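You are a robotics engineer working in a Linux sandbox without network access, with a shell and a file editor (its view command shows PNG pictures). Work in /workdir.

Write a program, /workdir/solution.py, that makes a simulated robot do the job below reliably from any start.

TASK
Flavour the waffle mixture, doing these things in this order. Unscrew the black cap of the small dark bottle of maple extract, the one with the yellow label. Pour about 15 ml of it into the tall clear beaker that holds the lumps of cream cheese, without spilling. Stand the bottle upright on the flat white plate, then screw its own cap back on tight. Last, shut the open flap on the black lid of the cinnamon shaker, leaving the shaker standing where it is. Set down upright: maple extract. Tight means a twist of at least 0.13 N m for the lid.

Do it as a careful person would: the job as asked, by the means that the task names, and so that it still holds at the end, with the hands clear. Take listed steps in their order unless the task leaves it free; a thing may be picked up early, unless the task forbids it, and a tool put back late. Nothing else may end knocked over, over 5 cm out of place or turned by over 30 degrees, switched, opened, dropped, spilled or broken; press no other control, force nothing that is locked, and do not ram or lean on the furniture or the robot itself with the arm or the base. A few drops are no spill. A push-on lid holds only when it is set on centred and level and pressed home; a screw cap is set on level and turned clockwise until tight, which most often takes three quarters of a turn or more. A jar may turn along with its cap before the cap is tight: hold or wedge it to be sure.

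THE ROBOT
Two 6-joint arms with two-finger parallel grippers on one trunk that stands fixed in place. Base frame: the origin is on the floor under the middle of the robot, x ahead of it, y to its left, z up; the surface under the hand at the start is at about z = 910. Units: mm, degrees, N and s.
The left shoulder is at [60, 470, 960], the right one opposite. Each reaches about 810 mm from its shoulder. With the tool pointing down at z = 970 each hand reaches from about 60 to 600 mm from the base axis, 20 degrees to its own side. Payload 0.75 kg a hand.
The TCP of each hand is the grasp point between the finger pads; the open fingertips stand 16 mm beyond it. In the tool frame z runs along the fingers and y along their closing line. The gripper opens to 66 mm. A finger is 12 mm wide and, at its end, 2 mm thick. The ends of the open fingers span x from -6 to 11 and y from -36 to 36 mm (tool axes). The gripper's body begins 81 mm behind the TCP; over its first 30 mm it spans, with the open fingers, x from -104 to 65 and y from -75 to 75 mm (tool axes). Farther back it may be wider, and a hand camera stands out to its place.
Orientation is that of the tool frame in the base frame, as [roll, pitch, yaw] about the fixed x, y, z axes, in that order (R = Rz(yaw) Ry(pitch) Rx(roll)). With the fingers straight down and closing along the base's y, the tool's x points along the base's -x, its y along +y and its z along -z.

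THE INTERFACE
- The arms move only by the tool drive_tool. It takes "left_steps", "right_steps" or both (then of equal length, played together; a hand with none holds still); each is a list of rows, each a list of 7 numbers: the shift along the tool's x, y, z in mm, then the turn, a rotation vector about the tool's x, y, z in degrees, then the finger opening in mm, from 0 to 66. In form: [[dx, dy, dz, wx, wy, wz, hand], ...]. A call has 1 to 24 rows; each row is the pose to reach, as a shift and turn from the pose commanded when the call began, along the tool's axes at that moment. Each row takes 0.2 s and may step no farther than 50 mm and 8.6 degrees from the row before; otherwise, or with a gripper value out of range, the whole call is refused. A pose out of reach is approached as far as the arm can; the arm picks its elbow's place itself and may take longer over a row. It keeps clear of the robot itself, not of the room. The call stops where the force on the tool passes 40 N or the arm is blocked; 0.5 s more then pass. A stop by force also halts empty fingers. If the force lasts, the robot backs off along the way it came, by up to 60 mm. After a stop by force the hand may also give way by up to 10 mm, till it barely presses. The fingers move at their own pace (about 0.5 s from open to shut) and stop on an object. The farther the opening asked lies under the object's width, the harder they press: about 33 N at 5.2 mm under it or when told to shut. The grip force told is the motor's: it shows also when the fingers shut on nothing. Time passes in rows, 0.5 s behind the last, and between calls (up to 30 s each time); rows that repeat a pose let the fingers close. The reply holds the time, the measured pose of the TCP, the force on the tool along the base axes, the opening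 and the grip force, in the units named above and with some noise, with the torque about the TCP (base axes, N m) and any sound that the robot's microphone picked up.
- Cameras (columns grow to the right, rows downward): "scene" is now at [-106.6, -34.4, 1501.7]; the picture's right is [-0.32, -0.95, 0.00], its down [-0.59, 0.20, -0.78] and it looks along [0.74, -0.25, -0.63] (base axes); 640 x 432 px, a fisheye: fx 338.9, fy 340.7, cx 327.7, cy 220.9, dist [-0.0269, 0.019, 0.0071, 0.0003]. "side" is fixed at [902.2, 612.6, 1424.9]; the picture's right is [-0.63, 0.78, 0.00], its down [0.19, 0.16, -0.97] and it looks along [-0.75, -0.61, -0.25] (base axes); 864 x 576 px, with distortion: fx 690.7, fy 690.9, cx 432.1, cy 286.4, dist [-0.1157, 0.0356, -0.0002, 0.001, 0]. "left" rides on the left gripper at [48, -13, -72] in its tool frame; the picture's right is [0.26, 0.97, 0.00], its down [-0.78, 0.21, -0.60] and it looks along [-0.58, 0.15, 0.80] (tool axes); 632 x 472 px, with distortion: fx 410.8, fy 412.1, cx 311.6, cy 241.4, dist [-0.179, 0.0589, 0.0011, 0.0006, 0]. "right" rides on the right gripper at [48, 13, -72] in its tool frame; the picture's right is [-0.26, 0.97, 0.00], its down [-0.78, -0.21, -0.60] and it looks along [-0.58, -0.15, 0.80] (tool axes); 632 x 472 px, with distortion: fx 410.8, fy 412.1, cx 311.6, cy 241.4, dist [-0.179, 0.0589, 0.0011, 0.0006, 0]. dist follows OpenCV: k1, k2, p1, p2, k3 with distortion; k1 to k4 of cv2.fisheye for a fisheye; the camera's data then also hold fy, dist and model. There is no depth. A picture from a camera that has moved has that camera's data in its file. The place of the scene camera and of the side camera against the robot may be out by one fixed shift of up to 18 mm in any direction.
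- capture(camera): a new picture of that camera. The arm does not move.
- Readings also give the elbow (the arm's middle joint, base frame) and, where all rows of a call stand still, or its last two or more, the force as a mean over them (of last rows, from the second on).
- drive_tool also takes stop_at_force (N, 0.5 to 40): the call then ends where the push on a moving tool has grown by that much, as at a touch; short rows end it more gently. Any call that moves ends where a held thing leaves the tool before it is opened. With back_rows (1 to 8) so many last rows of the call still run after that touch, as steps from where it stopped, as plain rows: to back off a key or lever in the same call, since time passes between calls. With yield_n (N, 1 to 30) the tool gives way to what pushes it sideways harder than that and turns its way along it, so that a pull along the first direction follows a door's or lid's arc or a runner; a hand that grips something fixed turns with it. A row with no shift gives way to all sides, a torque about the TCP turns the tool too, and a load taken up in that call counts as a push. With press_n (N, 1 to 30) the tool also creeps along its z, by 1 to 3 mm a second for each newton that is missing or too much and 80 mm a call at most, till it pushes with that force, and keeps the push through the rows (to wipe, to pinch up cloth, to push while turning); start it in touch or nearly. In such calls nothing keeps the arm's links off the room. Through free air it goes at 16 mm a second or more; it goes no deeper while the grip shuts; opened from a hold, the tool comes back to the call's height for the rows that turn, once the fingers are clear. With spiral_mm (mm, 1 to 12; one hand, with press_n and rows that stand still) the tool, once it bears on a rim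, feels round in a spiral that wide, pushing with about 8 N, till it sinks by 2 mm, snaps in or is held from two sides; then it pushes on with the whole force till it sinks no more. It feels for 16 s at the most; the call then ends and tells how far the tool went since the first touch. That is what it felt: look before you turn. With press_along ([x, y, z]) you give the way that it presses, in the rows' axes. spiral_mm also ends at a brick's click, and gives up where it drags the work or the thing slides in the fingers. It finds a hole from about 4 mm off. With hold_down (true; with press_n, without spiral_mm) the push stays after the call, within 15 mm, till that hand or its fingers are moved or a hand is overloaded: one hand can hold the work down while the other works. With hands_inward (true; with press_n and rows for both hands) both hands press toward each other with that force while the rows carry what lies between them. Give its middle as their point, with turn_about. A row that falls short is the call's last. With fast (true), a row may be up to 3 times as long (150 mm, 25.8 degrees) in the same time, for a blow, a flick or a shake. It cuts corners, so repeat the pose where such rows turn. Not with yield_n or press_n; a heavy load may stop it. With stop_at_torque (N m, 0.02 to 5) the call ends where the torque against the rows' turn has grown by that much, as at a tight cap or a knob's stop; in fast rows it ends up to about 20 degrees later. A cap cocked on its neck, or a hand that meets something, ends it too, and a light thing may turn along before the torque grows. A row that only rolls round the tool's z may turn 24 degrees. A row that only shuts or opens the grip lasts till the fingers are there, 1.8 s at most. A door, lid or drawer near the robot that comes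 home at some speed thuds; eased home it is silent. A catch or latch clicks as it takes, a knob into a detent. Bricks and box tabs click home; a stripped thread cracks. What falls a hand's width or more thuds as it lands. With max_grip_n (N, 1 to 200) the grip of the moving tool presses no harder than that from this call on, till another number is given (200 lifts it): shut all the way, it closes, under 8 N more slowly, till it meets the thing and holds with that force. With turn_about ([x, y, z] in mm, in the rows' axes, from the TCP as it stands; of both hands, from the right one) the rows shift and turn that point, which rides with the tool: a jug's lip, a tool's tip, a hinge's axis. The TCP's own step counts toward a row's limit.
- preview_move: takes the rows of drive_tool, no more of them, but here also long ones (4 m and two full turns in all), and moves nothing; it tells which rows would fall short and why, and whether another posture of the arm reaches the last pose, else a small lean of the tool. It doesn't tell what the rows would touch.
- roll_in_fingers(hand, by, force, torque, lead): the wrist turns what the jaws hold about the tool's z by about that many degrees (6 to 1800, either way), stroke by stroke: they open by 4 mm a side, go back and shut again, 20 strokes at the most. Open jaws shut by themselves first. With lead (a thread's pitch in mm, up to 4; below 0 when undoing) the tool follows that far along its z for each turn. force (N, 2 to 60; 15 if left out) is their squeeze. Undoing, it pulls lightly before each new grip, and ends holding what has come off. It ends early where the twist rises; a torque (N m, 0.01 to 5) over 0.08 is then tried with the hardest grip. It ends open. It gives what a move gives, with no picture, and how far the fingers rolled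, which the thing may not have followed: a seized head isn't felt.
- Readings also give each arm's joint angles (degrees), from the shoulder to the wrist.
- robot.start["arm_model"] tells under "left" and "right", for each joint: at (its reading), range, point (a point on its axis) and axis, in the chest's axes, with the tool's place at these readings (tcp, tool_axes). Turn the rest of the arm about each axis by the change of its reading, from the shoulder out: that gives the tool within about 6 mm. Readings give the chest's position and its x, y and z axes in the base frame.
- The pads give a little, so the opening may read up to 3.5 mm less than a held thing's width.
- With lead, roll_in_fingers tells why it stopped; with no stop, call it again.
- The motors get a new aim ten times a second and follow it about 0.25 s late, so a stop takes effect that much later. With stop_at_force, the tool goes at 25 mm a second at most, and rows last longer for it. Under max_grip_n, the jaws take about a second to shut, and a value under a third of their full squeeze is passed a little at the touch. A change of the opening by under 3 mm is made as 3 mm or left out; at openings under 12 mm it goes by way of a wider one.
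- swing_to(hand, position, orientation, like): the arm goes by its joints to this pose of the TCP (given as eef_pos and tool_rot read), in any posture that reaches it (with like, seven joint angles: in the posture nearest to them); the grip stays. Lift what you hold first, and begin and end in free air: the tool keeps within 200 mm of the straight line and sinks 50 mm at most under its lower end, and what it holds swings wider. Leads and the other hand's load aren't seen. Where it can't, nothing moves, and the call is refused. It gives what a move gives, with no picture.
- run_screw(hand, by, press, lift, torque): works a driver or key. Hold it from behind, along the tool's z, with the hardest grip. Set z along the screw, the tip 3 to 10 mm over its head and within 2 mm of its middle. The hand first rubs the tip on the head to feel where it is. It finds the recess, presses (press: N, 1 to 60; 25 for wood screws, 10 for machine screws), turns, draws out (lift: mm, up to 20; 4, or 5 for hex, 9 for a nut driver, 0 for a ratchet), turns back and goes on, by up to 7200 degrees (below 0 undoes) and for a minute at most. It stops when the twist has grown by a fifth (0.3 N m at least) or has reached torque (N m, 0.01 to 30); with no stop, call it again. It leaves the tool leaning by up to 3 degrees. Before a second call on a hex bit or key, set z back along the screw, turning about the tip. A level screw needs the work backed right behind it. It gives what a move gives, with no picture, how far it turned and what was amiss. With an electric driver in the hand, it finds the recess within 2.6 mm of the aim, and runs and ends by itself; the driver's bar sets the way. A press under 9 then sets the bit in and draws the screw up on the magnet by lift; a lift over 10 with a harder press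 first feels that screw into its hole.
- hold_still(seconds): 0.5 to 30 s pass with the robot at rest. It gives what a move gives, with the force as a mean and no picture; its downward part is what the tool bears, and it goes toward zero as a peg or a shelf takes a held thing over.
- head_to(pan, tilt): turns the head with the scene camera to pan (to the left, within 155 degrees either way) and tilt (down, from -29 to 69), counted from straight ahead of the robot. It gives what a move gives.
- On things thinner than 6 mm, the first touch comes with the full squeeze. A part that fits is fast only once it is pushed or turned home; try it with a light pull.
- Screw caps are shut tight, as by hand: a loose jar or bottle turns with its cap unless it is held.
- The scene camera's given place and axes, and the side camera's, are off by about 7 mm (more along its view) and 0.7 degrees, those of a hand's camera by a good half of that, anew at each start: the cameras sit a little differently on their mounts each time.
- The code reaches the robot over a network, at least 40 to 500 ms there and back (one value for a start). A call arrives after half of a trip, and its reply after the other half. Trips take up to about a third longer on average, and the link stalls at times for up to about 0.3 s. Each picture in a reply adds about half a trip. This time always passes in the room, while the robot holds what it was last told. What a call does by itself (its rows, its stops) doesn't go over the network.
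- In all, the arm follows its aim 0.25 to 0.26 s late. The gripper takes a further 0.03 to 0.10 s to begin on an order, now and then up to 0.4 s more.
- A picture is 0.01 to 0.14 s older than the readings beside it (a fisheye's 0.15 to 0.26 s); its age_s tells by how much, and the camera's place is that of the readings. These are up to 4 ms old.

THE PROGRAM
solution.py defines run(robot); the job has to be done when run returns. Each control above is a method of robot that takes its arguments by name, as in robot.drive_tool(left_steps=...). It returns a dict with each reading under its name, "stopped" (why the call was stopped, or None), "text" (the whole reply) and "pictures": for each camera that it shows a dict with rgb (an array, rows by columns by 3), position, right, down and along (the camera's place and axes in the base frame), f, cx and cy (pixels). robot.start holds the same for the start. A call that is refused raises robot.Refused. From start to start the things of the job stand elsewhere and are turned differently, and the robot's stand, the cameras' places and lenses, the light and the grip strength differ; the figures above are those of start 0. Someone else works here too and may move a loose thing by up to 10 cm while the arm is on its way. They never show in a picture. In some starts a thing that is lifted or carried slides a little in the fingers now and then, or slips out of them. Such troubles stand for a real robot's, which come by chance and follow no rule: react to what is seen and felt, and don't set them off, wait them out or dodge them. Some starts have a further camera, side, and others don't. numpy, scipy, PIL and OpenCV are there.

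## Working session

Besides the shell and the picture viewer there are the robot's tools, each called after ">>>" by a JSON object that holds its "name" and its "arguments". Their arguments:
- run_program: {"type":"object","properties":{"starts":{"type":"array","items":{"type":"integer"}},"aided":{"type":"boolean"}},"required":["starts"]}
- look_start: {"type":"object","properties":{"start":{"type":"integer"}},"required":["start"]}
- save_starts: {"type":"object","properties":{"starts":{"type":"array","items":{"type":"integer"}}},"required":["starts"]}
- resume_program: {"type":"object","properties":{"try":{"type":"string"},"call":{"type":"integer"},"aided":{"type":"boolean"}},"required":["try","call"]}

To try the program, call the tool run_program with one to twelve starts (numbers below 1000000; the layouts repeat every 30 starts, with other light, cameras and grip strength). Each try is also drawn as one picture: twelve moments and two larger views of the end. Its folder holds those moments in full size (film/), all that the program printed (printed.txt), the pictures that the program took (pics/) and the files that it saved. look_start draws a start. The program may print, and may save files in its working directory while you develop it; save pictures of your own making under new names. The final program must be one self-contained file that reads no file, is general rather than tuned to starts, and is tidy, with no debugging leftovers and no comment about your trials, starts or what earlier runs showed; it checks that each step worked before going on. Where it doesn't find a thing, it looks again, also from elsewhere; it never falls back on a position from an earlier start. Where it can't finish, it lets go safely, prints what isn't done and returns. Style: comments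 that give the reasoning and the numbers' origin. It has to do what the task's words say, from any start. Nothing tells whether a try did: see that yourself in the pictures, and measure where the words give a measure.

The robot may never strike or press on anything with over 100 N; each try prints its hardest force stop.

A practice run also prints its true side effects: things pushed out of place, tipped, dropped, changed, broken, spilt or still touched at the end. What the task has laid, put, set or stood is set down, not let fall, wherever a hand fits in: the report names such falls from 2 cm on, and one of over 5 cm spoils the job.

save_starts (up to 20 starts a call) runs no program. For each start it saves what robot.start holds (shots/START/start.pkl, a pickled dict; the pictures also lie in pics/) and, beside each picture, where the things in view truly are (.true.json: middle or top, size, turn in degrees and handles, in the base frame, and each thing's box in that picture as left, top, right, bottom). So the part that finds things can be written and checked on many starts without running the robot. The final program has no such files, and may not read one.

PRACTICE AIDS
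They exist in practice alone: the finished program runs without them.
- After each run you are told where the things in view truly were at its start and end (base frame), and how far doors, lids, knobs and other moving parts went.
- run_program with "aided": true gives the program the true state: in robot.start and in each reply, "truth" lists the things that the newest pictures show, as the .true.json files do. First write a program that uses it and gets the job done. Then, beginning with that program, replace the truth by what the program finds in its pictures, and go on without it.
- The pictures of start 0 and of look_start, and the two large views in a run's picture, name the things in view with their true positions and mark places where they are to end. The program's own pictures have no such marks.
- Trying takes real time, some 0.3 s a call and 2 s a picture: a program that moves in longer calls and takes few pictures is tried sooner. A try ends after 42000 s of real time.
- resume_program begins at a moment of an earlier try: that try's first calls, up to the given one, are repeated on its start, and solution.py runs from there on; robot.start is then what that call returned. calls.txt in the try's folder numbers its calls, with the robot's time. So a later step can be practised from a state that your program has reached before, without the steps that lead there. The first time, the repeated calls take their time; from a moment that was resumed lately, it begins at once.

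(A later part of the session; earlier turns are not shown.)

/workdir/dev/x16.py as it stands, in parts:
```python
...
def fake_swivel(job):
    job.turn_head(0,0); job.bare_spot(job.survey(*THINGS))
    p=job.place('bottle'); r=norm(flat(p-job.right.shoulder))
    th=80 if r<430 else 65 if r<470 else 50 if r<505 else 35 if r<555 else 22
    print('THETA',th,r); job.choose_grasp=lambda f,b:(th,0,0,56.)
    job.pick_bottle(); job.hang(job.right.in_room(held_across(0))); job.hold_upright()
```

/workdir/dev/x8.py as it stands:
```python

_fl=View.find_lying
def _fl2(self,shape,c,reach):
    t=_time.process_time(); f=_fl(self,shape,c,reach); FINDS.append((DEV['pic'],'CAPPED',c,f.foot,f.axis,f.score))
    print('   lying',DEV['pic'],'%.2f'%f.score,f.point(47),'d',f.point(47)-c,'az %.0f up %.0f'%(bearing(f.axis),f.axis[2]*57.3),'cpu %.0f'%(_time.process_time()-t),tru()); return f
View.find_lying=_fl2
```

>>> {"name": "run_program", "arguments": {"starts": [36,35,44,39,46], "aided": true}}

```text
start 36: the program ran to its end; ended at 36 s after 27 calls; force stops 0; side effects: extract is still touched; picture: runs/088_start36/film.png
truly, at the start (base frame, mm): maple extract bottle middle [355.0, -183.0, 955.0], turned -11.0 degrees; mixing beaker middle [326.0, 47.0, 1005.0], turned -166.0 degrees; side plate middle [390.0, -313.0, 920.0], turned 90.0 degrees; cinnamon shaker flap middle [379.0, 180.0, 1055.0], turned to 88.0 degrees (shut 0.0, open 110.0); tongs middle [514.0, -431.0, 925.0], turned -90.0 degrees; cinnamon shaker cap middle [380.0, 180.0, 1029.0], turned -90.0 degrees; lid middle [355.0, -183.0, 995.0], turned -11.0 degrees; cereal bowl middle [564.0, 377.0, 962.0], turned -90.0 degrees; cinnamon shaker middle [380.0, 180.0, 972.0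], turned -90.0 degrees; stick blender middle [575.0, -341.0, 940.0], turned -90.0 degrees; blender button middle [575.0, -232.0, 969.0], slid to -0.0 (shut 0.0, open 3.0)
truly, at the end (base frame, mm): maple extract bottle middle [118.0, -37.0, 1032.0], turned 28.0 degrees; mixing beaker middle [326.0, 47.0, 1005.0], turned -166.0 degrees; side plate middle [390.0, -313.0, 920.0], turned 90.0 degrees; cinnamon shaker flap middle [379.0, 180.0, 1055.0], turned to 88.0 degrees (shut 0.0, open 110.0); lid middle [118.0, -36.0, 1072.0], turned 28.0 degrees; cream cheese slice middle [323.0, 61.0, 971.0]; cream cheese lump middle [330.0, 48.0, 939.0]; cinnamon shaker cap middle [380.0, 180.0, 1029.0], turned -90.0 degrees; cereal bowl middle [564.0, 377.0, 962.0], turned -90.0 degrees; cinnamon shaker middle [380.0, 180.0, 972.0], turned -90.0 degrees; sweetener bottle cap middle [518.0, -15.0, 917.0], turned -90.0 degrees
truly, parts that move: cinnamon shaker flap turns from 0 (shut) to 110 (open) degrees: 88 at the start, 88 to 88 on the way, 88 at the end; blender button slides from 0 (shut) to 3 (open) mm: -0 at the start, -0 to -0 on the way, -0 at the end; left gadget drawer slides from 0 (shut) to 360 (open) mm: 0 at the start, 0 to 0 on the way, 0 at the end
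^^^^^^^^
AttributeError: Can't get local object 'fake_swivel.<locals>.<lambda>'

start 35: the program ran to its end; ended at 37 s after 27 calls; force stops 0; side effects: extract is still touched; picture: runs/088_start35/film.png
truly, at the start (base frame, mm): maple extract bottle middle [349.0, -127.0, 955.0], turned -50.0 degrees; mixing beaker middle [424.0, 46.0, 1005.0], turned -7.0 degrees; side plate middle [327.0, -289.0, 920.0], turned -146.0 degrees; cinnamon shaker flap middle [379.0, 180.0, 1055.0], turned to 88.0 degrees (shut 0.0, open 110.0); tongs middle [514.0, -431.0, 925.0], turned -90.0 degrees; cinnamon shaker cap middle [380.0, 180.0, 1029.0], turned -90.0 degrees; cereal bowl middle [564.0, 377.0, 962.0], turned -90.0 degrees; cinnamon shaker middle [380.0, 180.0, 972.0], turned -90.0 degrees; lid middle [349.0, -127.0, 995.0], turned -50.0 degrees; stick blender middle [575.0, -341.0, 940.0], turned -90.0 degrees; blender button middle [575.0, -232.0, 969.0], slid to -0.0 (shut 0.0, open 3.0)
truly, at the end (base frame, mm): maple extract bottle middle [121.0, -37.0, 1034.0], turned -18.0 degrees; mixing beaker middle [424.0, 46.0, 1005.0], turned -7.0 degrees; side plate middle [327.0, -289.0, 920.0], turned -146.0 degrees; cinnamon shaker flap middle [379.0, 180.0, 1055.0], turned to 88.0 degrees (shut 0.0, open 110.0); lid middle [121.0, -37.0, 1074.0], turned -18.0 degrees; cream cheese slice middle [422.0, 31.0, 971.0]; cinnamon shaker cap middle [380.0, 180.0, 1029.0], turned -90.0 degrees; cream cheese lump middle [420.0, 46.0, 939.0]; cereal bowl middle [564.0, 377.0, 962.0], turned -90.0 degrees; cinnamon shaker middle [380.0, 180.0, 972.0], turned -90.0 degrees; sweetener bottle cap middle [518.0, -15.0, 917.0], turned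 -90.0 degrees
truly, parts that move: cinnamon shaker flap turns from 0 (shut) to 110 (open) degrees: 88 at the start, 88 to 88 on the way, 88 at the end; blender button slides from 0 (shut) to 3 (open) mm: -0 at the start, -0 to -0 on the way, -0 at the end; left gadget drawer slides from 0 (shut) to 360 (open) mm: 0 at the start, 0 to 0 on the way, 0 at the end
^^^^^^^^
AttributeError: Can't get local object 'fake_swivel.<locals>.<lambda>'

start 44: the program ran to its end; ended at 35 s after 28 calls; force stops 0; side effects: extract is still touched; picture: runs/088_start44/film.png
truly, at the start (base frame, mm): maple extract bottle middle [419.0, -144.0, 955.0], turned -23.0 degrees; mixing beaker middle [382.0, 33.0, 1005.0], turned -138.0 degrees; side plate middle [400.0, -334.0, 920.0], turned -30.0 degrees; cinnamon shaker flap middle [429.0, 180.0, 1055.0], turned to 88.0 degrees (shut 0.0, open 110.0); cinnamon shaker cap middle [430.0, 180.0, 1029.0], turned -90.0 degrees; tongs middle [564.0, -431.0, 925.0], turned -90.0 degrees; cinnamon shaker middle [430.0, 180.0, 972.0], turned -90.0 degrees; lid middle [419.0, -144.0, 995.0], turned -23.0 degrees; cereal bowl middle [614.0, 377.0, 962.0], turned -90.0 degrees; stick blender middle [625.0, -341.0, 940.0], turned -90.0 degrees; blender button middle [625.0, -232.0, 969.0], slid to -0.0 (shut 0.0, open 3.0)
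truly, at the end (base frame, mm): maple extract bottle middle [109.0, -35.0, 1024.0], turned 19.0 degrees; mixing beaker middle [382.0, 33.0, 1005.0], turned -138.0 degrees; side plate middle [400.0, -334.0, 920.0], turned -30.0 degrees; cinnamon shaker flap middle [429.0, 180.0, 1055.0], turned to 88.0 degrees (shut 0.0, open 110.0); lid middle [109.0, -33.0, 1064.0], turned 19.0 degrees; cream cheese slice middle [373.0, 44.0, 971.0]; cream cheese lump middle [385.0, 36.0, 939.0]; cinnamon shaker cap middle [430.0, 180.0, 1029.0], turned -90.0 degrees; cinnamon shaker middle [430.0, 180.0, 972.0], turned -90.0 degrees; cereal bowl middle [614.0, 377.0, 962.0], turned -90.0 degrees
truly, parts that move: cinnamon shaker flap turns from 0 (shut) to 110 (open) degrees: 88 at the start, 88 to 88 on the way, 88 at the end; blender button slides from 0 (shut) to 3 (open) mm: -0 at the start, -0 to -0 on the way, -0 at the end; left gadget drawer slides from 0 (shut) to 360 (open) mm: 0 at the start, 0 to 0 on the way, 0 at the end
^^^^^^^^
AttributeError: Can't get local object 'fake_swivel.<locals>.<lambda>'

start 39: the program ran to its end; ended at 28 s after 25 calls; force stops 0; side effects: extract tipped; picture: runs/088_start39/film.png
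truly, at the start (base frame, mm): maple extract bottle middle [475.0, -138.0, 955.0], turned 114.0 degrees; mixing beaker middle [500.0, 18.0, 1005.0], turned 178.0 degrees; side plate middle [376.0, -448.0, 920.0], turned 40.0 degrees; cinnamon shaker flap middle [429.0, 130.0, 1055.0], turned to 88.0 degrees (shut 0.0, open 110.0); tongs middle [564.0, -481.0, 925.0], turned -90.0 degrees; cinnamon shaker cap middle [430.0, 130.0, 1029.0], turned -90.0 degrees; cereal bowl middle [614.0, 327.0, 962.0], turned -90.0 degrees; lid middle [475.0, -138.0, 995.0], turned 114.0 degrees; cinnamon shaker middle [430.0, 130.0, 972.0], turned -90.0 degrees; stick blender middle [625.0, -391.0, 940.0], turned -90.0 degrees; blender button middle [625.0, -282.0, 969.0], slid to -0.0 (shut 0.0, open 3.0)
truly, at the end (base frame, mm): maple extract bottle middle [504.0, -198.0, 930.0], turned 52.0 degrees; mixing beaker middle [500.0, 18.0, 1005.0], turned 178.0 degrees; side plate middle [376.0, -448.0, 920.0], turned 40.0 degrees; cinnamon shaker flap middle [429.0, 130.0, 1055.0], turned to 88.0 degrees (shut 0.0, open 110.0); lid middle [535.0, -224.0, 930.0], turned 52.0 degrees; sweetener bottle cap middle [568.0, -65.0, 917.0], turned -90.0 degrees; cream cheese slice middle [501.0, 32.0, 971.0]; cream cheese lump middle [504.0, 18.0, 939.0]; blender button middle [625.0, -282.0, 969.0], slid to -0.0 (shut 0.0, open 3.0); stick blender middle [625.0, -391.0, 940.0], turned -90.0 degrees; cinnamon shaker cap middle [430.0, 130.0, 1029.0], turned -90.0 degrees; cinnamon shaker middle [430.0, 130.0, 972.0], turned -90.0 degrees; berry cup middle [753.0, -105.0, 938.0], turned -90.0 degrees; amber sweetener bottle middle [699.0, 44.0, 976.0], turned -90.0 degrees; teaspoon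 measure middle [645.0, 87.0, 935.0], turned 166.0 degrees; blender cord middle [745.0, -263.0, 931.0]
truly, parts that move: cinnamon shaker flap turns from 0 (shut) to 110 (open) degrees: 88 at the start, 88 to 88 on the way, 88 at the end; blender button slides from 0 (shut) to 3 (open) mm: -0 at the start, -0 to -0 on the way, -0 at the end; left gadget drawer slides from 0 (shut) to 360 (open) mm: 0 at the start, 0 to 0 on the way, 0 at the end
d has lost what it held")
<run_path>.Lost: the right hand has lost what it held

start 46: the program ran to its end; ended at 39 s after 28 calls; force stops 0; side effects: extract is still touched; picture: runs/088_start46/film.png
truly, at the start (base frame, mm): maple extract bottle middle [457.0, -51.0, 955.0], turned -75.0 degrees; mixing beaker middle [410.0, 200.0, 1005.0], turned 118.0 degrees; side plate middle [402.0, -225.0, 920.0], turned 35.0 degrees; cinnamon shaker flap middle [429.0, 330.0, 1055.0], turned to 88.0 degrees (shut 0.0, open 110.0); cinnamon shaker cap middle [430.0, 330.0, 1029.0], turned -90.0 degrees; cinnamon shaker middle [430.0, 330.0, 972.0], turned -90.0 degrees; cream cheese slice middle [423.0, 207.0, 971.0]; cream cheese lump middle [412.0, 197.0, 939.0]; cereal bowl middle [614.0, 527.0, 962.0], turned -90.0 degrees; blender beater disc middle [625.0, -367.0, 940.0], turned to -0.0 degrees (shut 0.0, open 360.0); tongs middle [564.0, -281.0, 925.0], turned -90.0 degrees
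truly, at the end (base frame, mm): maple extract bottle middle [117.0, -44.0, 1025.0], turned -45.0 degrees; mixing beaker middle [410.0, 200.0, 1005.0], turned 118.0 degrees; side plate middle [402.0, -225.0, 920.0], turned 35.0 degrees; cinnamon shaker flap middle [429.0, 330.0, 1055.0], turned to 88.0 degrees (shut 0.0, open 110.0); lid middle [117.0, -42.0, 1065.0], turned -45.0 degrees; cinnamon shaker cap middle [430.0, 330.0, 1029.0], turned -90.0 degrees; cinnamon shaker middle [430.0, 330.0, 972.0], turned -90.0 degrees; cream cheese slice middle [423.0, 207.0, 971.0]; cream cheese lump middle [412.0, 197.0, 939.0]; cereal bowl middle [614.0, 527.0, 962.0], turned -90.0 degrees
truly, parts that move: cinnamon shaker flap turns from 0 (shut) to 110 (open) degrees: 88 at the start, 88 to 88 on the way, 88 at the end; blender beater disc turns from 0 (shut) to 360 (open) degrees: -0 at the start, -0 to -0 on the way, -0 at the end; left gadget drawer slides from 0 (shut) to 360 (open) mm: 0 at the start, 0 to 0 on the way, 0 at the end; blender button slides from 0 (shut) to 3 (open) mm: -0 at the start, -0 to -0 on the way, -0 at the end
^^^^^^^^
AttributeError: Can't get local object 'fake_swivel.<locals>.<lambda>'
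```

```bash
cd /workdir; grep -E "THETA|UPRIGHT|==|STOP|FAIL" runs/088_*/log.txt | cut -c1-260; sed -n 318,412p src/d_job.py; cat dev/build.py | head -60
```

```text
runs/088_start35/log.txt:THETA 65 461.2480072598957
runs/088_start35/log.txt:UPRIGHT 23 [83.2 -1.8 98.6  0.1 59.5 -0.2] [20.9  0.3 51.8] [-23.9  -0.3 -52.1] maple  [121.0, -37.0, 1034.0] y-18.0 t1 | lid [121.0, -37.0, 1074.0] y-18.0 t1 | rel 0
runs/088_start35/log.txt:== fake_swivel call 23 t 36.1 real 61 maple  [121.0, -37.0, 1034.0] y-18.0 t1 | lid [121.0, -37.0, 1074.0] y-18.0 t1 | rel 0
runs/088_start35/log.txt:FAIL fake_swivel [] AttributeError: Can't get local object 'fake_swivel.<locals>.<lambda>'
runs/088_start36/log.txt:THETA 80 417.4681355999317
runs/088_start36/log.txt:UPRIGHT 23 [83.4  8.2 83.4 -0.  80.4 -0. ] [ 6.9 -0.1 54.3] [ -9.   -0.2 -56.6] maple  [118.0, -37.0, 1032.0] y28.0 t1 | lid [118.0, -36.0, 1072.0] y28.0 t1 | rel 0
runs/088_start36/log.txt:== fake_swivel call 23 t 35.1 real 59 maple  [118.0, -37.0, 1032.0] y28.0 t1 | lid [118.0, -36.0, 1072.0] y28.0 t1 | rel 0
runs/088_start36/log.txt:FAIL fake_swivel [] AttributeError: Can't get local object 'fake_swivel.<locals>.<lambda>'
runs/088_start39/log.txt:THETA 35 546.0720731312927
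runs/088_start39/log.txt:   STOP 22 stopped in row 6 (right hand): the held thing left the tool; the commanded pose is now the measured one
runs/088_start39/log.txt:FAIL fake_swivel [('<lambda>', 1934), ('fake_swivel', 2069), ('pick_bottle', 1091), ('go', 710), ('move', 679), ('drive', 660), ('fell_short', 669)] <run_path>.Lost: the right hand has lost what it held
runs/088_start44/log.txt:THETA 50 497.1286040486512
runs/088_start44/log.txt:UPRIGHT 24 [ 83.8  -7.8 112.3  -1.5  39.3   1.6] [30.1 -1.4 45.7] [-35.9   1.1 -44.7] maple  [113.0, -36.0, 1023.0] y18.0 t3 | lid [113.0, -34.0, 1063.0] y18.0 t3 | rel 0
runs/088_start44/log.txt:== fake_swivel call 24 t 34.4 real 56 maple  [113.0, -36.0, 1023.0] y18.0 t3 | lid [113.0, -34.0, 1063.0] y18.0 t3 | rel 0
runs/088_start44/log.txt:FAIL fake_swivel [] AttributeError: Can't get local object 'fake_swivel.<locals>.<lambda>'
runs/088_start46/log.txt:THETA 22 566.4278761687599
runs/088_start46/log.txt:UPRIGHT 24 [ 83.3 -13.9 131.9  -2.7   1.1   2.6] [45.4 -0.3 29.5] [-51.3  -0.1 -25.4] maple  [117.0, -44.0, 1025.0] y-45.0 t3 | lid [117.0, -42.0, 1065.0] y-45.0 t3 | rel 0
runs/088_start46/log.txt:== fake_swivel call 24 t 37.5 real 57 maple  [117.0, -44.0, 1025.0] y-45.0 t3 | lid [117.0, -42.0, 1065.0] y-45.0 t3 | rel 0
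runs/088_start46/log.txt:FAIL fake_swivel [] AttributeError: Can't get local object 'fake_swivel.<locals>.<lambda>'
        lying = view.find_lying(CAPPED, at_height(near, COUNTER + BOTTLE_RADIUS), 300)
        standing = view.find(CAPPED, at_height(lying.foot, COUNTER), 100, lean=0.5, rise=0)
        if lying.score < max(standing.score, THINGS["bottle"][1]):
            return None
        sight = lying.point(CAPPED.middle) - view.eye  # surer than the distance
        middle = view.eye + sight * (COUNTER + BOTTLE_RADIUS - view.eye[2]) / sight[2] + self.bias
        axis = unit(flat(lying.axis))  # its slope is up to 8 degrees off in this picture
        return Found(middle - CAPPED.middle * axis, axis, lying.score)

    def across(self, bottle, pitch, swerve, along):
        """The place and the way to close the fingers across a lying bottle, with their tips about
        8 mm over the counter. The camera is on the foot's side, or under a pitched hand."""
        under = bottle.point(along) - BOTTLE_RADIUS * UP
        roll = bearing(-bottle.axis @ aim(self.right.azimuth(under) + swerve, pitch))
        if pitch == 90:  # square to the bottle, which slopes where one end rests on something
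            slope = math.degrees(math.asin(bottle.axis[2]))
            return under, (90 - slope, -np.clip(roll, UNWOUND, WOUND), 0, BOTTLE_RADIUS + 4)
        return under, (pitch, swerve, (roll + 90) % 180 - 90, BOTTLE_RADIUS + 9)

    def choose_slant(self, bottle):
        """The pitch, swerve and place along a lying bottle to take it: from above, or else with the
        fingertips nearly level, by the middle of its body or, in a tight place, by either end."""

        def dip(slant):
            """By how many mm one open fingertip is lower than the middle between them."""
            return OPEN / 2 * abs(self.grasp_poses(*self.across(bottle, *slant))[0][2, 1])

        aslant = [sorted(itertools.product((75, 62, 50), range(-60, 61, 10), [along]), key=dip)
                  for along in (35, 15, 50)]
        for slant in itertools.chain([(90, 0, FALLEN_GRIP)], *aslant):
            if dip(slant) < 10 and self.room_for(*self.across(bottle, *slant)) > 0:
                return slant
        raise Trouble("no room or reach to take the fallen bottle")

    def see_lying(self, bottle, reach):
        found = self.right.look().find_lying(CAPPED, bottle.point(CAPPED.middle), reach)
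        if found.score < 0.3:
            raise Lost("the bottle does not lie where it was seen")
        return found

    def hold_upright(self):
        """Bring the bottle that is held across to the station. It may swivel between the fingers on
        the way, foot first; the hand then pitches down by as much."""
        arm = self.right
        self.reach_in(arm, STATION + FALLEN_GRIP * UP, aim(arm.azimuth(STATION), 0))
        arm.check_hold(2 * BOTTLE_RADIUS)
        view = arm.look()
        guesses = (arm.in_room(held_across(swivel)) for swivel in range(0, 106, 15))
        seen = max((view.find(CAPPED, guess.foot, 8, guess.axis, lean=8) for guess in guesses), key=lambda f: f.score)
        seen = arm.in_hand(seen)
        if seen.score > 0.3 and (swivel := bearing(-seen.axis[::2])) > 8:
            self.hang(arm.in_room(seen))
            axes = aim(arm.azimuth(STATION), swivel)
            arm.swing(arm.needed(STATION - axes @ seen.foot, axes))

    def fetch_fallen(self, bottle):
        """Taken from straight above, it is upright in a level hand and goes to the station.
        If it can only be taken aslant, it is laid on the bare spot. Tells which was done."""
        arm = self.right
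        for _ in range(2):
            slant = self.choose_slant(bottle)
            axes, places = self.grasp_poses(*self.across(bottle, *slant))
            self.travel(arm, places[0], axes, self.home[arm])
            bottle = self.see_lying(bottle, 50)
            axes, places = self.grasp_poses(*self.across(bottle, *slant))
            if all(arm.reaches(place, axes) for place in places[1:]):
                break
        arm.descend(places[1], axes, within=2, speed=60)
        bottle = self.see_lying(bottle, 12)
        grasp, lifted = self.grasp_poses(*self.across(bottle, *slant))[1][2:]
        arm.descend(grasp, arm.axes, within=2, speed=60)
        arm.set_fingers(0)
        arm.check_hold(2 * BOTTLE_RADIUS)
        if from_above := slant[0] == 90:
            self.hang(arm.in_room(held_across(0)))
        else:
            self.hang(bottle)
            self.hanging = arm.in_hand(Found(bottle.point(CAPPED.middle) - BOTTLE_RADIUS * UP, UP, 1.0))  # its new foot
        arm.go(lifted, axes, within=10, speed=80)
        if from_above:
            self.hold_upright()
        else:
            self.set_aside()
        return from_above

    def fetch_standing(self):
        """The left hand can take a standing bottle only if the right one holds its body from
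        straight above. A bottle that allows no such grip is first moved to the bare spot."""
        for _ in range(3):
            pitch, _, _, grip = self.pick_bottle()
            if pitch == 90 and grip == CARRY_GRIP:
                self.travel(self.right, STATION + CARRY_GRIP * UP, self.down(STATION, CROSSED), speed=120)
                self.look_at_load()
                return True
            self.set_aside()
# usage: build.py step,step,... [run:step to resume after] [extra.py]
import sys,glob,base64,pickle
src=''.join(open(f).read() for f in sorted(glob.glob('/workdir/src/[a-z]_*.py')))
if len(sys.argv)<2: open('/workdir/solution.py','w').write(src); print('final',src.count('\n')); sys.exit()
state=''; extra=''; verbose=False; watch=False
for a in sys.argv[2:]:
    if a.endswith('.py'): extra+=open(a).read()
    elif a=='-v': verbose=True
    elif a=='-w': watch=True
    else:
        r,s=a.split(':'); f=glob.glob(f'/workdir/runs/{r}*/state_{s}.pkl')[0]; b=open(f,'rb').read(); state=base64.b64encode(b).decode(); print('resume',f.split('/')[3],'call',pickle.loads(b)['n'])
open('/workdir/solution.py','w').write(src+open('/workdir/dev/hooks.py').read()+f'\nVERBOSE={verbose}\nWATCH={watch}\nPLAN={sys.argv[1].split(",")!r}\nSTATE={state!r}\n'+extra)
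```

```bash
cd /workdir; sed -i 's/    job.pick_bottle(); job.hang(job.right.in_room(held_across(0))); job.hold_upright()/    job.pick_bottle(); del job.choose_grasp; job.hang(job.right.in_room(held_across(0))); job.hold_upright()/' dev/x16.py; python3 dev/build.py fake_swivel,hand_to_left,unscrew dev/x4.py dev/x8.py dev/x16.py; sed -n 412,526p src/d_job.py
```

```text
            self.set_aside()
            self.withdraw(95)
        return False

    def fetch_bottle(self):
        self.turn_head(0, 0)
        self.bare_spot(self.survey(*THINGS))
        fallen = None
        for _ in range(8):
            with contextlib.suppress(Lost):
                if self.fetch_fallen(fallen) if fallen else self.fetch_standing():
                    return
            left_at = self.right.tcp
            self.start_over()
            fallen = self.see_fallen(left_at)
        raise Trouble("cannot get hold of the bottle")

    # ---- two hands at the station

    def reach_in(self, arm, tcp, axes):
        """The wrist bends up for a level hand so near the shoulder. The arm turns first, folded."""
        ready = arm.needed(tcp, axes, WRIST_UP)
        arm.travel(np.r_[ready[0], self.home[arm][1:]], [CLUTTER, *self.tall_things()])
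        arm.swing(ready)

    def release(self, arm):
        """A level hand lets go, and leaves the way it came."""
        arm.set_fingers(OPEN)
        arm.go(arm.tcp - 100 * arm.axes[:, 2], arm.axes, within=10, speed=80)
        arm.swing(np.r_[arm.joints[0], self.home[arm][1:]])
        self.go_home(arm)

    def reach_round(self, bottle, axes):
        """Bring the open left fingers round the bottle, looking before each step. The two arms
        disagree about its place by up to 40 mm sideways, but only by 15 mm along the left one."""
        left = self.left
        for back, reach, rise in ((50, 50, 35), (0, 12, 12), (0, 8, 8)):
            foot = bottle.foot
            bottle = left.look().find(LABELLED_SIDE, foot, reach, bottle.axis, lean=4, rise=rise,
                                      allowed=lambda feet: np.abs((feet - foot) @ axes[:, 2]) < 25)
            if bottle.score < 0.2:
                return False
            level = between(UP, bottle.axis) @ axes
            left.go(bottle.point(BODY_GRIP) - back * level[:, 2], level, within=4 if back else 2, speed=80)
        return True

    def hand_to_left(self):
        left, bottle = self.left, self.right.in_room(self.hanging)
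        axes = aim(left.azimuth(STATION), 0)
        lookout = bottle.point(BODY_GRIP - 12) - 100 * axes[:, 2]  # a little low, as the camera looks upward
        self.reach_in(left, lookout, axes)
        for aside in (20, -20, 0):
            if self.reach_round(bottle, axes):
                break
            left.go(left.tcp + ((lookout - left.tcp) @ axes[:, 2]) * axes[:, 2], left.axes, within=10, speed=80)
            left.go(lookout + aside * axes[:, 1], axes, speed=80)
        else:
            raise Trouble("the left hand cannot see the bottle")
        left.set_fingers(0)
        if not left.holds(2 * BOTTLE_RADIUS):
            raise Trouble("the left hand has missed the bottle")
        self.held = Found(np.array([BODY_GRIP, 0, 0]), np.array([-1.0, 0, 0]), 1.0)
        left.load = [(-height, 0, 0, 22) for height in (-4, 23, 50)]

    def unscrew(self):
        left, right = self.left, self.right
        bottle = right.in_room(self.hanging)
        self.station = {left: left.joints,
                        right: right.needed(bottle.point(TOP_GRIP), self.down(STATION, UNWOUND), WRIST_DOWN)}
        if abs(right.joints[5]) < CROSSED / 2:  # it has brought a fallen bottle
            self.release(right)
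            self.travel(right, bottle.point(TOP_GRIP + 65), self.down(STATION, CROSSED), also=capped_at(bottle.foot))
        for _ in range(5):
            right.set_fingers(OPEN)
            right.go(bottle.point(TOP_GRIP + 8), right.axes, speed=80)
            right.roll_to(WOUND)
            bottle = self.centre_on(CAPPED, bottle, TOP_GRIP)  # a grip off the roll's axis would wrench the bottle
            with contextlib.suppress(Lost):  # the fingers may slide off a tight cap
                if self.twist_off():
                    break
        else:
            raise Trouble("the cap does not come off")
        self.hang_cap(16)
        left.check_hold(2 * BOTTLE_RADIUS)

    def twist_off(self):
        """A cap that is off lets the hands part; one still on its thread takes the bottle along."""
        left, right = self.left, self.right
        right.set_fingers(0)
        right.check_hold(CAP_WIDTH)
        right.shift(2 * UP, UNWOUND - right.order[5], turn=50)
        self.station = {arm: arm.joints for arm in (left, right)}
        apart, order = right.tcp[2] - left.tcp[2], right.order
        right.go(right.tcp + 22 * UP, right.axes, within=30, speed=30)
        if right.tcp[2] - left.tcp[2] > apart + 13 and right.holds(CAP_WIDTH):
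            return True
        right.drive(order, speed=30)
        return False

    def park_cap(self):
        try:
            self.right.go(self.right.tcp + 30 * UP, self.right.axes, within=10)
            self.set_cap_aside()
        except Lost:
            self.recover_cap()

    def set_cap_aside(self, **slant):
        self.cap = at_height(self.set_aside(**slant), COUNTER)
        self.withdraw(90)

    def open_bottle(self):
        self.fetch_bottle()
        self.hand_to_left()
        self.unscrew()
        self.park_cap()
```

>>> {"name": "run_program", "arguments": {"starts": [36,35,44,39,46], "aided": true}}

```text
start 36: the program ran to its end; ended at 84 s after 54 calls; force stops 0; side effects: extract is still touched; extract/cap is still touched; picture: runs/089_start36/film.png
truly, at the start (base frame, mm): maple extract bottle middle [355.0, -183.0, 955.0], turned -11.0 degrees; mixing beaker middle [326.0, 47.0, 1005.0], turned -166.0 degrees; side plate middle [390.0, -313.0, 920.0], turned 90.0 degrees; cinnamon shaker flap middle [379.0, 180.0, 1055.0], turned to 88.0 degrees (shut 0.0, open 110.0); tongs middle [514.0, -431.0, 925.0], turned -90.0 degrees; cinnamon shaker cap middle [380.0, 180.0, 1029.0], turned -90.0 degrees; lid middle [355.0, -183.0, 995.0], turned -11.0 degrees; cereal bowl middle [564.0, 377.0, 962.0], turned -90.0 degrees; cinnamon shaker middle [380.0, 180.0, 972.0], turned -90.0 degrees; stick blender middle [575.0, -341.0, 940.0], turned -90.0 degrees; blender button middle [575.0, -232.0, 969.0], slid to -0.0 (shut 0.0, open 3.0)
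truly, at the end (base frame, mm): maple extract bottle middle [117.0, -34.0, 1036.0], turned 28.0 degrees; mixing beaker middle [326.0, 47.0, 1005.0], turned -166.0 degrees; side plate middle [390.0, -313.0, 920.0], turned 90.0 degrees; cinnamon shaker flap middle [379.0, 180.0, 1055.0], turned to 88.0 degrees (shut 0.0, open 110.0); lid middle [117.0, -31.0, 1100.0], turned -4.0 degrees; cream cheese slice middle [323.0, 61.0, 971.0]; cream cheese lump middle [330.0, 48.0, 939.0]; cinnamon shaker cap middle [380.0, 180.0, 1029.0], turned -90.0 degrees; cinnamon shaker middle [380.0, 180.0, 972.0], turned -90.0 degrees; sweetener bottle cap middle [518.0, -15.0, 917.0], turned -90.0 degrees
truly, parts that move: cinnamon shaker flap turns from 0 (shut) to 110 (open) degrees: 88 at the start, 88 to 88 on the way, 88 at the end; blender button slides from 0 (shut) to 3 (open) mm: -0 at the start, -0 to -0 on the way, -0 at the end; left gadget drawer slides from 0 (shut) to 360 (open) mm: 0 at the start, 0 to 0 on the way, 0 at the end; cutlery drawer slides from 0 (shut) to 360 (open) mm: 0 at the start, 0 to 0 on the way, 0 at the end

start 35: the program ran to its end; ended at 89 s after 55 calls; force stops 0; side effects: extract is still touched; extract/cap is still touched; picture: runs/089_start35/film.png
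truly, at the start (base frame, mm): maple extract bottle middle [349.0, -127.0, 955.0], turned -50.0 degrees; mixing beaker middle [424.0, 46.0, 1005.0], turned -7.0 degrees; side plate middle [327.0, -289.0, 920.0], turned -146.0 degrees; cinnamon shaker flap middle [379.0, 180.0, 1055.0], turned to 88.0 degrees (shut 0.0, open 110.0); tongs middle [514.0, -431.0, 925.0], turned -90.0 degrees; cinnamon shaker cap middle [380.0, 180.0, 1029.0], turned -90.0 degrees; cereal bowl middle [564.0, 377.0, 962.0], turned -90.0 degrees; cinnamon shaker middle [380.0, 180.0, 972.0], turned -90.0 degrees; lid middle [349.0, -127.0, 995.0], turned -50.0 degrees; stick blender middle [575.0, -341.0, 940.0], turned -90.0 degrees; blender button middle [575.0, -232.0, 969.0], slid to -0.0 (shut 0.0, open 3.0)
truly, at the end (base frame, mm): maple extract bottle middle [122.0, -35.0, 1034.0], turned -18.0 degrees; mixing beaker middle [424.0, 46.0, 1005.0], turned -7.0 degrees; side plate middle [327.0, -289.0, 920.0], turned -146.0 degrees; cinnamon shaker flap middle [379.0, 180.0, 1055.0], turned to 88.0 degrees (shut 0.0, open 110.0); lid middle [121.0, -34.0, 1098.0], turned -50.0 degrees; cream cheese slice middle [422.0, 31.0, 971.0]; cream cheese lump middle [420.0, 46.0, 939.0]; cinnamon shaker middle [380.0, 180.0, 972.0], turned -90.0 degrees; cinnamon shaker cap middle [380.0, 180.0, 1029.0], turned -90.0 degrees; sweetener bottle cap middle [518.0, -15.0, 917.0], turned -90.0 degrees
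truly, parts that move: cinnamon shaker flap turns from 0 (shut) to 110 (open) degrees: 88 at the start, 88 to 88 on the way, 88 at the end; blender button slides from 0 (shut) to 3 (open) mm: -0 at the start, -0 to -0 on the way, -0 at the end; left gadget drawer slides from 0 (shut) to 360 (open) mm: 0 at the start, 0 to 0 on the way, 0 at the end; cutlery drawer slides from 0 (shut) to 360 (open) mm: 0 at the start, 0 to 0 on the way, 0 at the end

start 44: the program ran to its end; ended at 93 s after 67 calls; force stops 0; side effects: extract is still touched; extract/cap is still touched; picture: runs/089_start44/film.png
truly, at the start (base frame, mm): maple extract bottle middle [419.0, -144.0, 955.0], turned -23.0 degrees; mixing beaker middle [382.0, 33.0, 1005.0], turned -138.0 degrees; side plate middle [400.0, -334.0, 920.0], turned -30.0 degrees; cinnamon shaker flap middle [429.0, 180.0, 1055.0], turned to 88.0 degrees (shut 0.0, open 110.0); cinnamon shaker cap middle [430.0, 180.0, 1029.0], turned -90.0 degrees; tongs middle [564.0, -431.0, 925.0], turned -90.0 degrees; cinnamon shaker middle [430.0, 180.0, 972.0], turned -90.0 degrees; lid middle [419.0, -144.0, 995.0], turned -23.0 degrees; cereal bowl middle [614.0, 377.0, 962.0], turned -90.0 degrees; stick blender middle [625.0, -341.0, 940.0], turned -90.0 degrees; blender button middle [625.0, -232.0, 969.0], slid to -0.0 (shut 0.0, open 3.0)
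truly, at the end (base frame, mm): maple extract bottle middle [108.0, -32.0, 1028.0], turned 19.0 degrees; mixing beaker middle [382.0, 33.0, 1005.0], turned -138.0 degrees; side plate middle [400.0, -334.0, 920.0], turned -30.0 degrees; cinnamon shaker flap middle [429.0, 180.0, 1055.0], turned to 88.0 degrees (shut 0.0, open 110.0); lid middle [108.0, -31.0, 1090.0], turned -12.0 degrees; cream cheese slice middle [373.0, 44.0, 971.0]; cream cheese lump middle [385.0, 36.0, 939.0]; cinnamon shaker middle [430.0, 180.0, 972.0], turned -90.0 degrees; cinnamon shaker cap middle [430.0, 180.0, 1029.0], turned -90.0 degrees
truly, parts that move: cinnamon shaker flap turns from 0 (shut) to 110 (open) degrees: 88 at the start, 88 to 88 on the way, 88 at the end; blender button slides from 0 (shut) to 3 (open) mm: -0 at the start, -0 to -0 on the way, -0 at the end; left gadget drawer slides from 0 (shut) to 360 (open) mm: 0 at the start, 0 to 0 on the way, 0 at the end

start 39: the program ran to its end; ended at 62 s after 43 calls; force stops 1, the hardest at 44 N; side effects: extract is still touched; picture: runs/089_start39/film.png
truly, at the start (base frame, mm): maple extract bottle middle [475.0, -138.0, 955.0], turned 114.0 degrees; mixing beaker middle [500.0, 18.0, 1005.0], turned 178.0 degrees; side plate middle [376.0, -448.0, 920.0], turned 40.0 degrees; cinnamon shaker flap middle [429.0, 130.0, 1055.0], turned to 88.0 degrees (shut 0.0, open 110.0); tongs middle [564.0, -481.0, 925.0], turned -90.0 degrees; cinnamon shaker cap middle [430.0, 130.0, 1029.0], turned -90.0 degrees; cereal bowl middle [614.0, 327.0, 962.0], turned -90.0 degrees; lid middle [475.0, -138.0, 995.0], turned 114.0 degrees; cinnamon shaker middle [430.0, 130.0, 972.0],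 turned -90.0 degrees; stick blender middle [625.0, -391.0, 940.0], turned -90.0 degrees; blender button middle [625.0, -282.0, 969.0], slid to -0.0 (shut 0.0, open 3.0)
truly, at the end (base frame, mm): maple extract bottle middle [90.0, -35.0, 1032.0], turned 165.0 degrees; mixing beaker middle [500.0, 18.0, 1005.0], turned 178.0 degrees; side plate middle [376.0, -448.0, 920.0], turned 40.0 degrees; cinnamon shaker flap middle [429.0, 130.0, 1055.0], turned to 88.0 degrees (shut 0.0, open 110.0); lid middle [92.0, -36.0, 1072.0], turned 165.0 degrees; cinnamon shaker cap middle [430.0, 130.0, 1029.0], turned -90.0 degrees; cinnamon shaker middle [430.0, 130.0, 972.0], turned -90.0 degrees; cream cheese slice middle [501.0, 32.0, 971.0]; cream cheese lump middle [504.0, 18.0, 939.0]
truly, parts that move: cinnamon shaker flap turns from 0 (shut) to 110 (open) degrees: 88 at the start, 88 to 88 on the way, 88 at the end; blender button slides from 0 (shut) to 3 (open) mm: -0 at the start, -0 to -0 on the way, -0 at the end; left gadget drawer slides from 0 (shut) to 360 (open) mm: 0 at the start, 0 to 0 on the way, 0 at the end
s stopped on its way")
<run_path>.Trouble: the right arm was stopped on its way

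start 46: the program ran to its end; ended at 96 s after 58 calls; force stops 0; side effects: extract is still touched; extract/cap is still touched; picture: runs/089_start46/film.png
truly, at the start (base frame, mm): maple extract bottle middle [457.0, -51.0, 955.0], turned -75.0 degrees; mixing beaker middle [410.0, 200.0, 1005.0], turned 118.0 degrees; side plate middle [402.0, -225.0, 920.0], turned 35.0 degrees; cinnamon shaker flap middle [429.0, 330.0, 1055.0], turned to 88.0 degrees (shut 0.0, open 110.0); cinnamon shaker cap middle [430.0, 330.0, 1029.0], turned -90.0 degrees; cinnamon shaker middle [430.0, 330.0, 972.0], turned -90.0 degrees; cream cheese slice middle [423.0, 207.0, 971.0]; cream cheese lump middle [412.0, 197.0, 939.0]; cereal bowl middle [614.0, 527.0, 962.0], turned -90.0 degrees; blender beater disc middle [625.0, -367.0, 940.0], turned to -0.0 degrees (shut 0.0, open 360.0); tongs middle [564.0, -281.0, 925.0], turned -90.0 degrees
truly, at the end (base frame, mm): maple extract bottle middle [114.0, -42.0, 1022.0], turned -43.0 degrees; mixing beaker middle [410.0, 200.0, 1005.0], turned 118.0 degrees; side plate middle [402.0, -225.0, 920.0], turned 35.0 degrees; cinnamon shaker flap middle [429.0, 330.0, 1055.0], turned to 88.0 degrees (shut 0.0, open 110.0); lid middle [113.0, -41.0, 1087.0], turned -73.0 degrees; cream cheese lump middle [412.0, 197.0, 939.0]; cream cheese slice middle [423.0, 207.0, 971.0]
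truly, parts that move: cinnamon shaker flap turns from 0 (shut) to 110 (open) degrees: 88 at the start, 88 to 88 on the way, 88 at the end; blender beater disc turns from 0 (shut) to 360 (open) degrees: -0 at the start, -0 to -0 on the way, -0 at the end; left gadget drawer slides from 0 (shut) to 360 (open) mm: 0 at the start, 0 to 0 on the way, 0 at the end; blender button slides from 0 (shut) to 3 (open) mm: -0 at the start, -0 to -0 on the way, -0 at the end; right gadget drawer slides from 0 (shut) to 360 (open) mm: 0 at the start, 0 to 0 on the way, 0 at the end
```

```bash
cd /workdir; tail -32 runs/089_start39/log.txt | cut -c1-250; sed -n 25,46p runs/089_start39/calls.txt | cut -c1-200; cat src/a_head.py; sed -n 1,60p src/d_job.py
```

```text
THETA 35 545.8113646173198
   find (7, 'right') CAPPED 0.76 [ 479.5 -144.3  910.9] d [-10.5 -10.4   0.9] lean [ 3.2 -5.3]
   find (10, 'right') CAPPED 0.75 [ 480.3 -148.7  908.1] d [-1.   1.3 -1.9] lean [0.7 0.4]
   find (13, 'right') CAPPED 0.72 [ 483.2 -147.2  911.5] d [ 0.7 -0.4 -0.4] lean [-1.4 -1. ]
   find (16, 'right') CAPPED 0.70 [ 478.5 -148.8  906.6] d [-0.7  2.5  1.3] lean [ 0.  -0.3]
   fingers 0 17 right [ 474.8 -153.5  958.2] q [ 37.3  10.3 114.7   2.   -0.   -1.4] lead [ 0.1  0.1 -0.4 -6.1 -0.5  6.2] gap 38.2 F [-7.8, -5.4, 2.9] T 0.08
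   find (20, 'right') LABELLED 0.90 [ 453.8 -169.5  996.7] d [ 0.7 -0.4 10. ] lean [0.8 1.6]
   load slid 0.0 [39.6 -0.2 34.5] [-47.9  -0.4 -31.4] maple  [448.0, -154.0, 1047.0] y116.0 t1 | rel 0
   find (24, 'right') CAPPED 0.34 [113.6 -33.9 981.8] d [  3.7   2.3 -10.9] lean [-3.3 -9.7]
   find (24, 'right') CAPPED 0.40 [114.2 -17.7 989.6] d [ 2.7  5.1 -4.7] lean [ -3.4 -19.4]
   find (24, 'right') CAPPED 0.68 [ 115.5    3.5 1000.9] d [ 2.7 13.8  1.5] lean [ -4.6 -35.3]
   find (24, 'right') CAPPED 0.68 [ 115.5    3.5 1000.9] d [ 1.4  3.  -6.5] lean [ -4.6 -35.3]
   find (24, 'right') CAPPED 0.32 [ 116.3   18.2 1015.9] d [ 1.2  9.4 -2.2] lean [ -5.3 -45.4]
   find (24, 'right') CAPPED 0.30 [ 116.5   22.7 1028.3] d [ 0.9  8.5 -2.3] lean [ -6.5 -54.2]
   find (24, 'right') CAPPED 0.26 [ 116.1   22.1 1038.6] d [ 0.2  6.  -5.4] lean [ -6.8 -56.7]
   find (24, 'right') CAPPED 0.23 [ 114.3   16.5 1054. ] d [-1.4  2.  -3.5] lean [ -6.3 -55.8]
UPRIGHT 25 [ 83.6 -12.6 121.5   0.3  23.1  -0.3] [43.3 -1.  44. ] [-44.4   0.6 -36.2] maple  [96.0, -33.0, 1021.0] y163.0 t4 | lid [97.0, -31.0, 1061.0] y163.0 t4 | rel 0
== fake_swivel call 25 t 37.1 real 64 maple  [96.0, -33.0, 1021.0] y163.0 t4 | lid [97.0, -31.0, 1061.0] y163.0 t4 | rel 0
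   find (28, 'left') LABELLED_SIDE 0.84 [ 83.7 -62.1 965.4] d [-24.8 -18.   -7.6] lean [-0.2  1.7]
   find (30, 'left') LABELLED_SIDE 0.80 [ 87.9 -60.3 971.6] d [4.2 1.8 6.2] lean [-0.6 -1. ]
   find (32, 'left') LABELLED_SIDE 0.67 [ 92.4 -58.5 973.3] d [4.4 1.8 1.7] lean [-1.4 -1.8]
   fingers 0 37 left [ 91.2 -58.8 997.5] q [ 88.1  15.8 124.6   5.1 -49.3  -4.7] lead [-0.1 -2.   0.1 -0.4 -0.5  0.3] gap 33.0 F [1.1, -9.4, -5.8] T 0.12
== hand_to_left call 37 t 59.4 real 38 maple  [97.0, -32.0, 1029.0] y163.0 t3 | lid [98.0, -30.0, 1069.0] y163.0 t3 | rel 0
   fingers 66 38 right [ 113.9  -47.  1042.2] q [ 83.  -13.  120.9  -1.5  23.3   0.5] lead [ 0.6 -1.4 -0.4  1.  -0.1 -0. ] gap 65.5 F [5.4, 3.9, -2.6] T -0.08
   STOP 39 stopped in row 3 (right hand): the force on the tool passed its limit at 44 N (the readings are from after the stop) (hand on the other arm); the commanded pose is now the measured one
FAIL unscrew [('unscrew', 1322), ('release', 1280), ('go', 710), ('move', 686)] <run_path>.Trouble: the right arm was stopped on its way
    39 left [  84.7  -60.6 1000.5] q [ 88.7  15.7 124.2   4.7 -49.2  -4.4] lead [-0.7 -1.9  0.4  0.  -0.5  0. ] gap 32.5 F [0.4, 6.2, -0.1] T 0.11
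    39 right [ 113.4  -53.6 1050.7] q [ 82.9 -14.8 120.9  -1.1  25.    2. ] lead [0. 0. 0. 0. 0. 0.] gap 66.0 F [0.3, -4.5, 1.6] T 0.04
25 37.1 s swing_to
26 40.1 s drive_tool
27 44.2 s swing_to
28 44.3 s capture
29 47.8 s drive_tool
30 47.9 s capture
31 49.8 s drive_tool
32 49.8 s capture
33 51.1 s drive_tool
34 51.9 s drive_tool
35 52.7 s drive_tool
36 53.5 s drive_tool
37 59.4 s drive_tool
38 60.8 s drive_tool
39 62.0 s drive_tool
40 62.1 s capture
41 62.2 s capture
42 62.4 s capture
"""Flavour the waffle mixture with maple extract.

The right hand lifts the bottle and brings it to the left one, which holds it while the cap is
unscrewed and then pours, watched by the right hand's camera. The right hand takes the open
bottle back, stands it on the plate and screws the cap on. The left hand shuts the shaker's flap.

Units are mm, degrees and newtons; places are in the robot's base frame.
"""
import contextlib
import itertools
import math
import warnings

import cv2
import numpy as np
from scipy.spatial.transform import Rotation

warnings.filterwarnings("ignore", "Gimbal lock")  # a level hand has many angles, all equally good

UP = np.array([0.0, 0.0, 1.0])
COUNTER = 910.0  # height of the work top, as given


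class Trouble(Exception):
    """A step has failed in a way that trying again has not mended."""


class Lost(Trouble):
    """A thing has left the fingers, or is not where the hand went for it."""


# ---------------------------------------------------------------------------------- geometry

def norm(v):
    return float(np.linalg.norm(v))


def unit(v):
    v = np.asarray(v, float)
    return v / (np.linalg.norm(v, axis=-1, keepdims=True) + 1e-12)


def flat(v):
    return np.array([v[0], v[1], 0.0])


def at_height(p, z):
    return np.array([p[0], p[1], z], float)


def heading(azimuth):
    return np.array([math.cos(math.radians(azimuth)), math.sin(math.radians(azimuth)), 0.0])


def bearing(v):
    return math.degrees(math.atan2(v[1], v[0]))


def matrix(rotation_vector):
    return Rotation.from_rotvec(rotation_vector, degrees=True).as_matrix()


def vector(rotation_matrix):
    return Rotation.from_matrix(rotation_matrix).as_rotvec(degrees=True)


def between(a, b):
    """The shortest rotation that takes direction a to direction b."""
    return Rotation.align_vectors([b], [a])[0].as_matrix()


def aim(azimuth, pitch, roll=0.0):
    """Tool axes with the fingers toward azimuth, pitch under the horizon; at roll 0 they close
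    level and the camera is underneath."""
    z = heading(azimuth) * math.cos(math.radians(pitch)) - UP * math.sin(math.radians(pitch))
    y = heading(azimuth + 90)
    return np.column_stack([np.cross(y, z), y, z]) @ matrix(UP * roll)


# --------------------------------------------------------------------------------------- job

# Each thing with the least score that it has in the scene camera's pictures.
THINGS = {"bottle": (CAPPED, 0.42), "beaker": (DISTANT_BEAKER, 0.35), "plate": (PLATE, 0.45),
          "shaker": (SHAKER, 0.45)}
MOVED = 130.0  # someone may move a thing by 100 mm; the rest is for the cameras' errors
ROLLED = 160.0  # a dropped cap is sought this far from the hand; another bottle's black cap lies farther off
HEAD = (-8.0, 47.0)  # pan and tilt that take in all that the arms can reach
CAP_WIDTH = 23.0
# The right TCP over the bottle's foot: to hold the cap as deep as the shoulder lets the fingertips
# go, and to carry the bottle by its body, where it can slide by 25 mm and still be held.
TOP_GRIP, CARRY_GRIP = 90.0, 45.0
# Pressed down and turned, the fingers creep along the cap by 4 mm. From here they don't reach the
# shoulder, where they would turn the bottle itself and a loose cap would feel tight.
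SCREW_GRIP = 98.0
BODY_GRIP = 22.0  # the same for the left hand, whose body then stays under the right one's
FALLEN_GRIP = 52.0  # across a bottle that lies on its side; this leaves room for the left fingers
# The bottle's foot where the hands meet: between the shoulders and short of the counter, where
# nothing can be in the way.
STATION = np.array([110.0, -40.0, 995.0])
CARRY = 1000.0  # the height at which its foot clears what lies on the counter
# What lies about on the counter, as one vast cylinder: its side is the nearest that the edge comes.
CLUTTER = (9200.0, 0.0, 9000.0, COUNTER + 55)
WOUND, UNWOUND = 165.0, -165.0  # the right wrist's roll at either end of a stroke
CROSSED = 90.0  # and the roll, either way, at which the hands' fingers pass between each other
WRIST_DOWN, WRIST_UP = np.array([0, 0, 0, 0, 45, 0]), np.array([0, 0, 0, 0, -45, 0])
# The left TCP from the rim's middle while it pours. The mouth, 69 mm from the TCP, is then 15 mm
# short of the middle, as the stream curves onward, and the bottle stays 12 mm over the rim.
POUR_SIDE, POUR_HEIGHT, HOVER = 84.0, 42.0, 75.0
POOL_CLOSED = 0.7  # the dark share of the beaker's floor; glints on the ripples take up to a fifth
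CAP_GRIP = 19.0  # TCP over the counter to pick the cap up, which leaves 3 mm under the fingertips
# Taken at the first pitch and set down at the second, the cap is past its balance and settles on
# its next face, while the gripper's body stays 35 mm over the counter.
TIPPING = (53.0, 123.0)
TIGHT, WRIST_FRICTION = 0.13, 0.05  # N m: the task's twist, and what the wrist reads as it rolls with no load
NIP = 42.0  # the robot's stop at 40 N comes a quarter second late, so for one row the hand can press this hard
FINGERTIP = np.array([1.0, 0.0, 16.0])
CAMERA_UP = -160.0  # the left wrist's roll that puts its camera on top, short of the joint's stop
READY_ROLL = 35.0  # with the hand's pitch a tilt of 45 degrees; a full bottle runs from about 65


def capped_at(foot):
    """The standing bottle as an obstacle."""
    return [(*foot[:2], BOTTLE_RADIUS, foot[2] + CAPPED_HEIGHT)]


def held_across(swivel):
    """A bottle picked up from its side, in the tool's axes, with its foot swivelled toward the fingertips."""
    axis = matrix([0, -swivel, 0]) @ [-1, 0, 0]
    return Found(4 * UP - FALLEN_GRIP * axis, axis, 1.0)


class Job:
    def __init__(self, robot):
        self.link = Link(robot)
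        self.left, self.right = Arm(self.link, "left"), Arm(self.link, "right")
        self.home = {arm: arm.order for arm in (self.left, self.right)}
        self.seen = {}  # where the scene camera last saw each thing's foot
        self.bias = np.zeros(3)  # from there to where the right hand finds it
```

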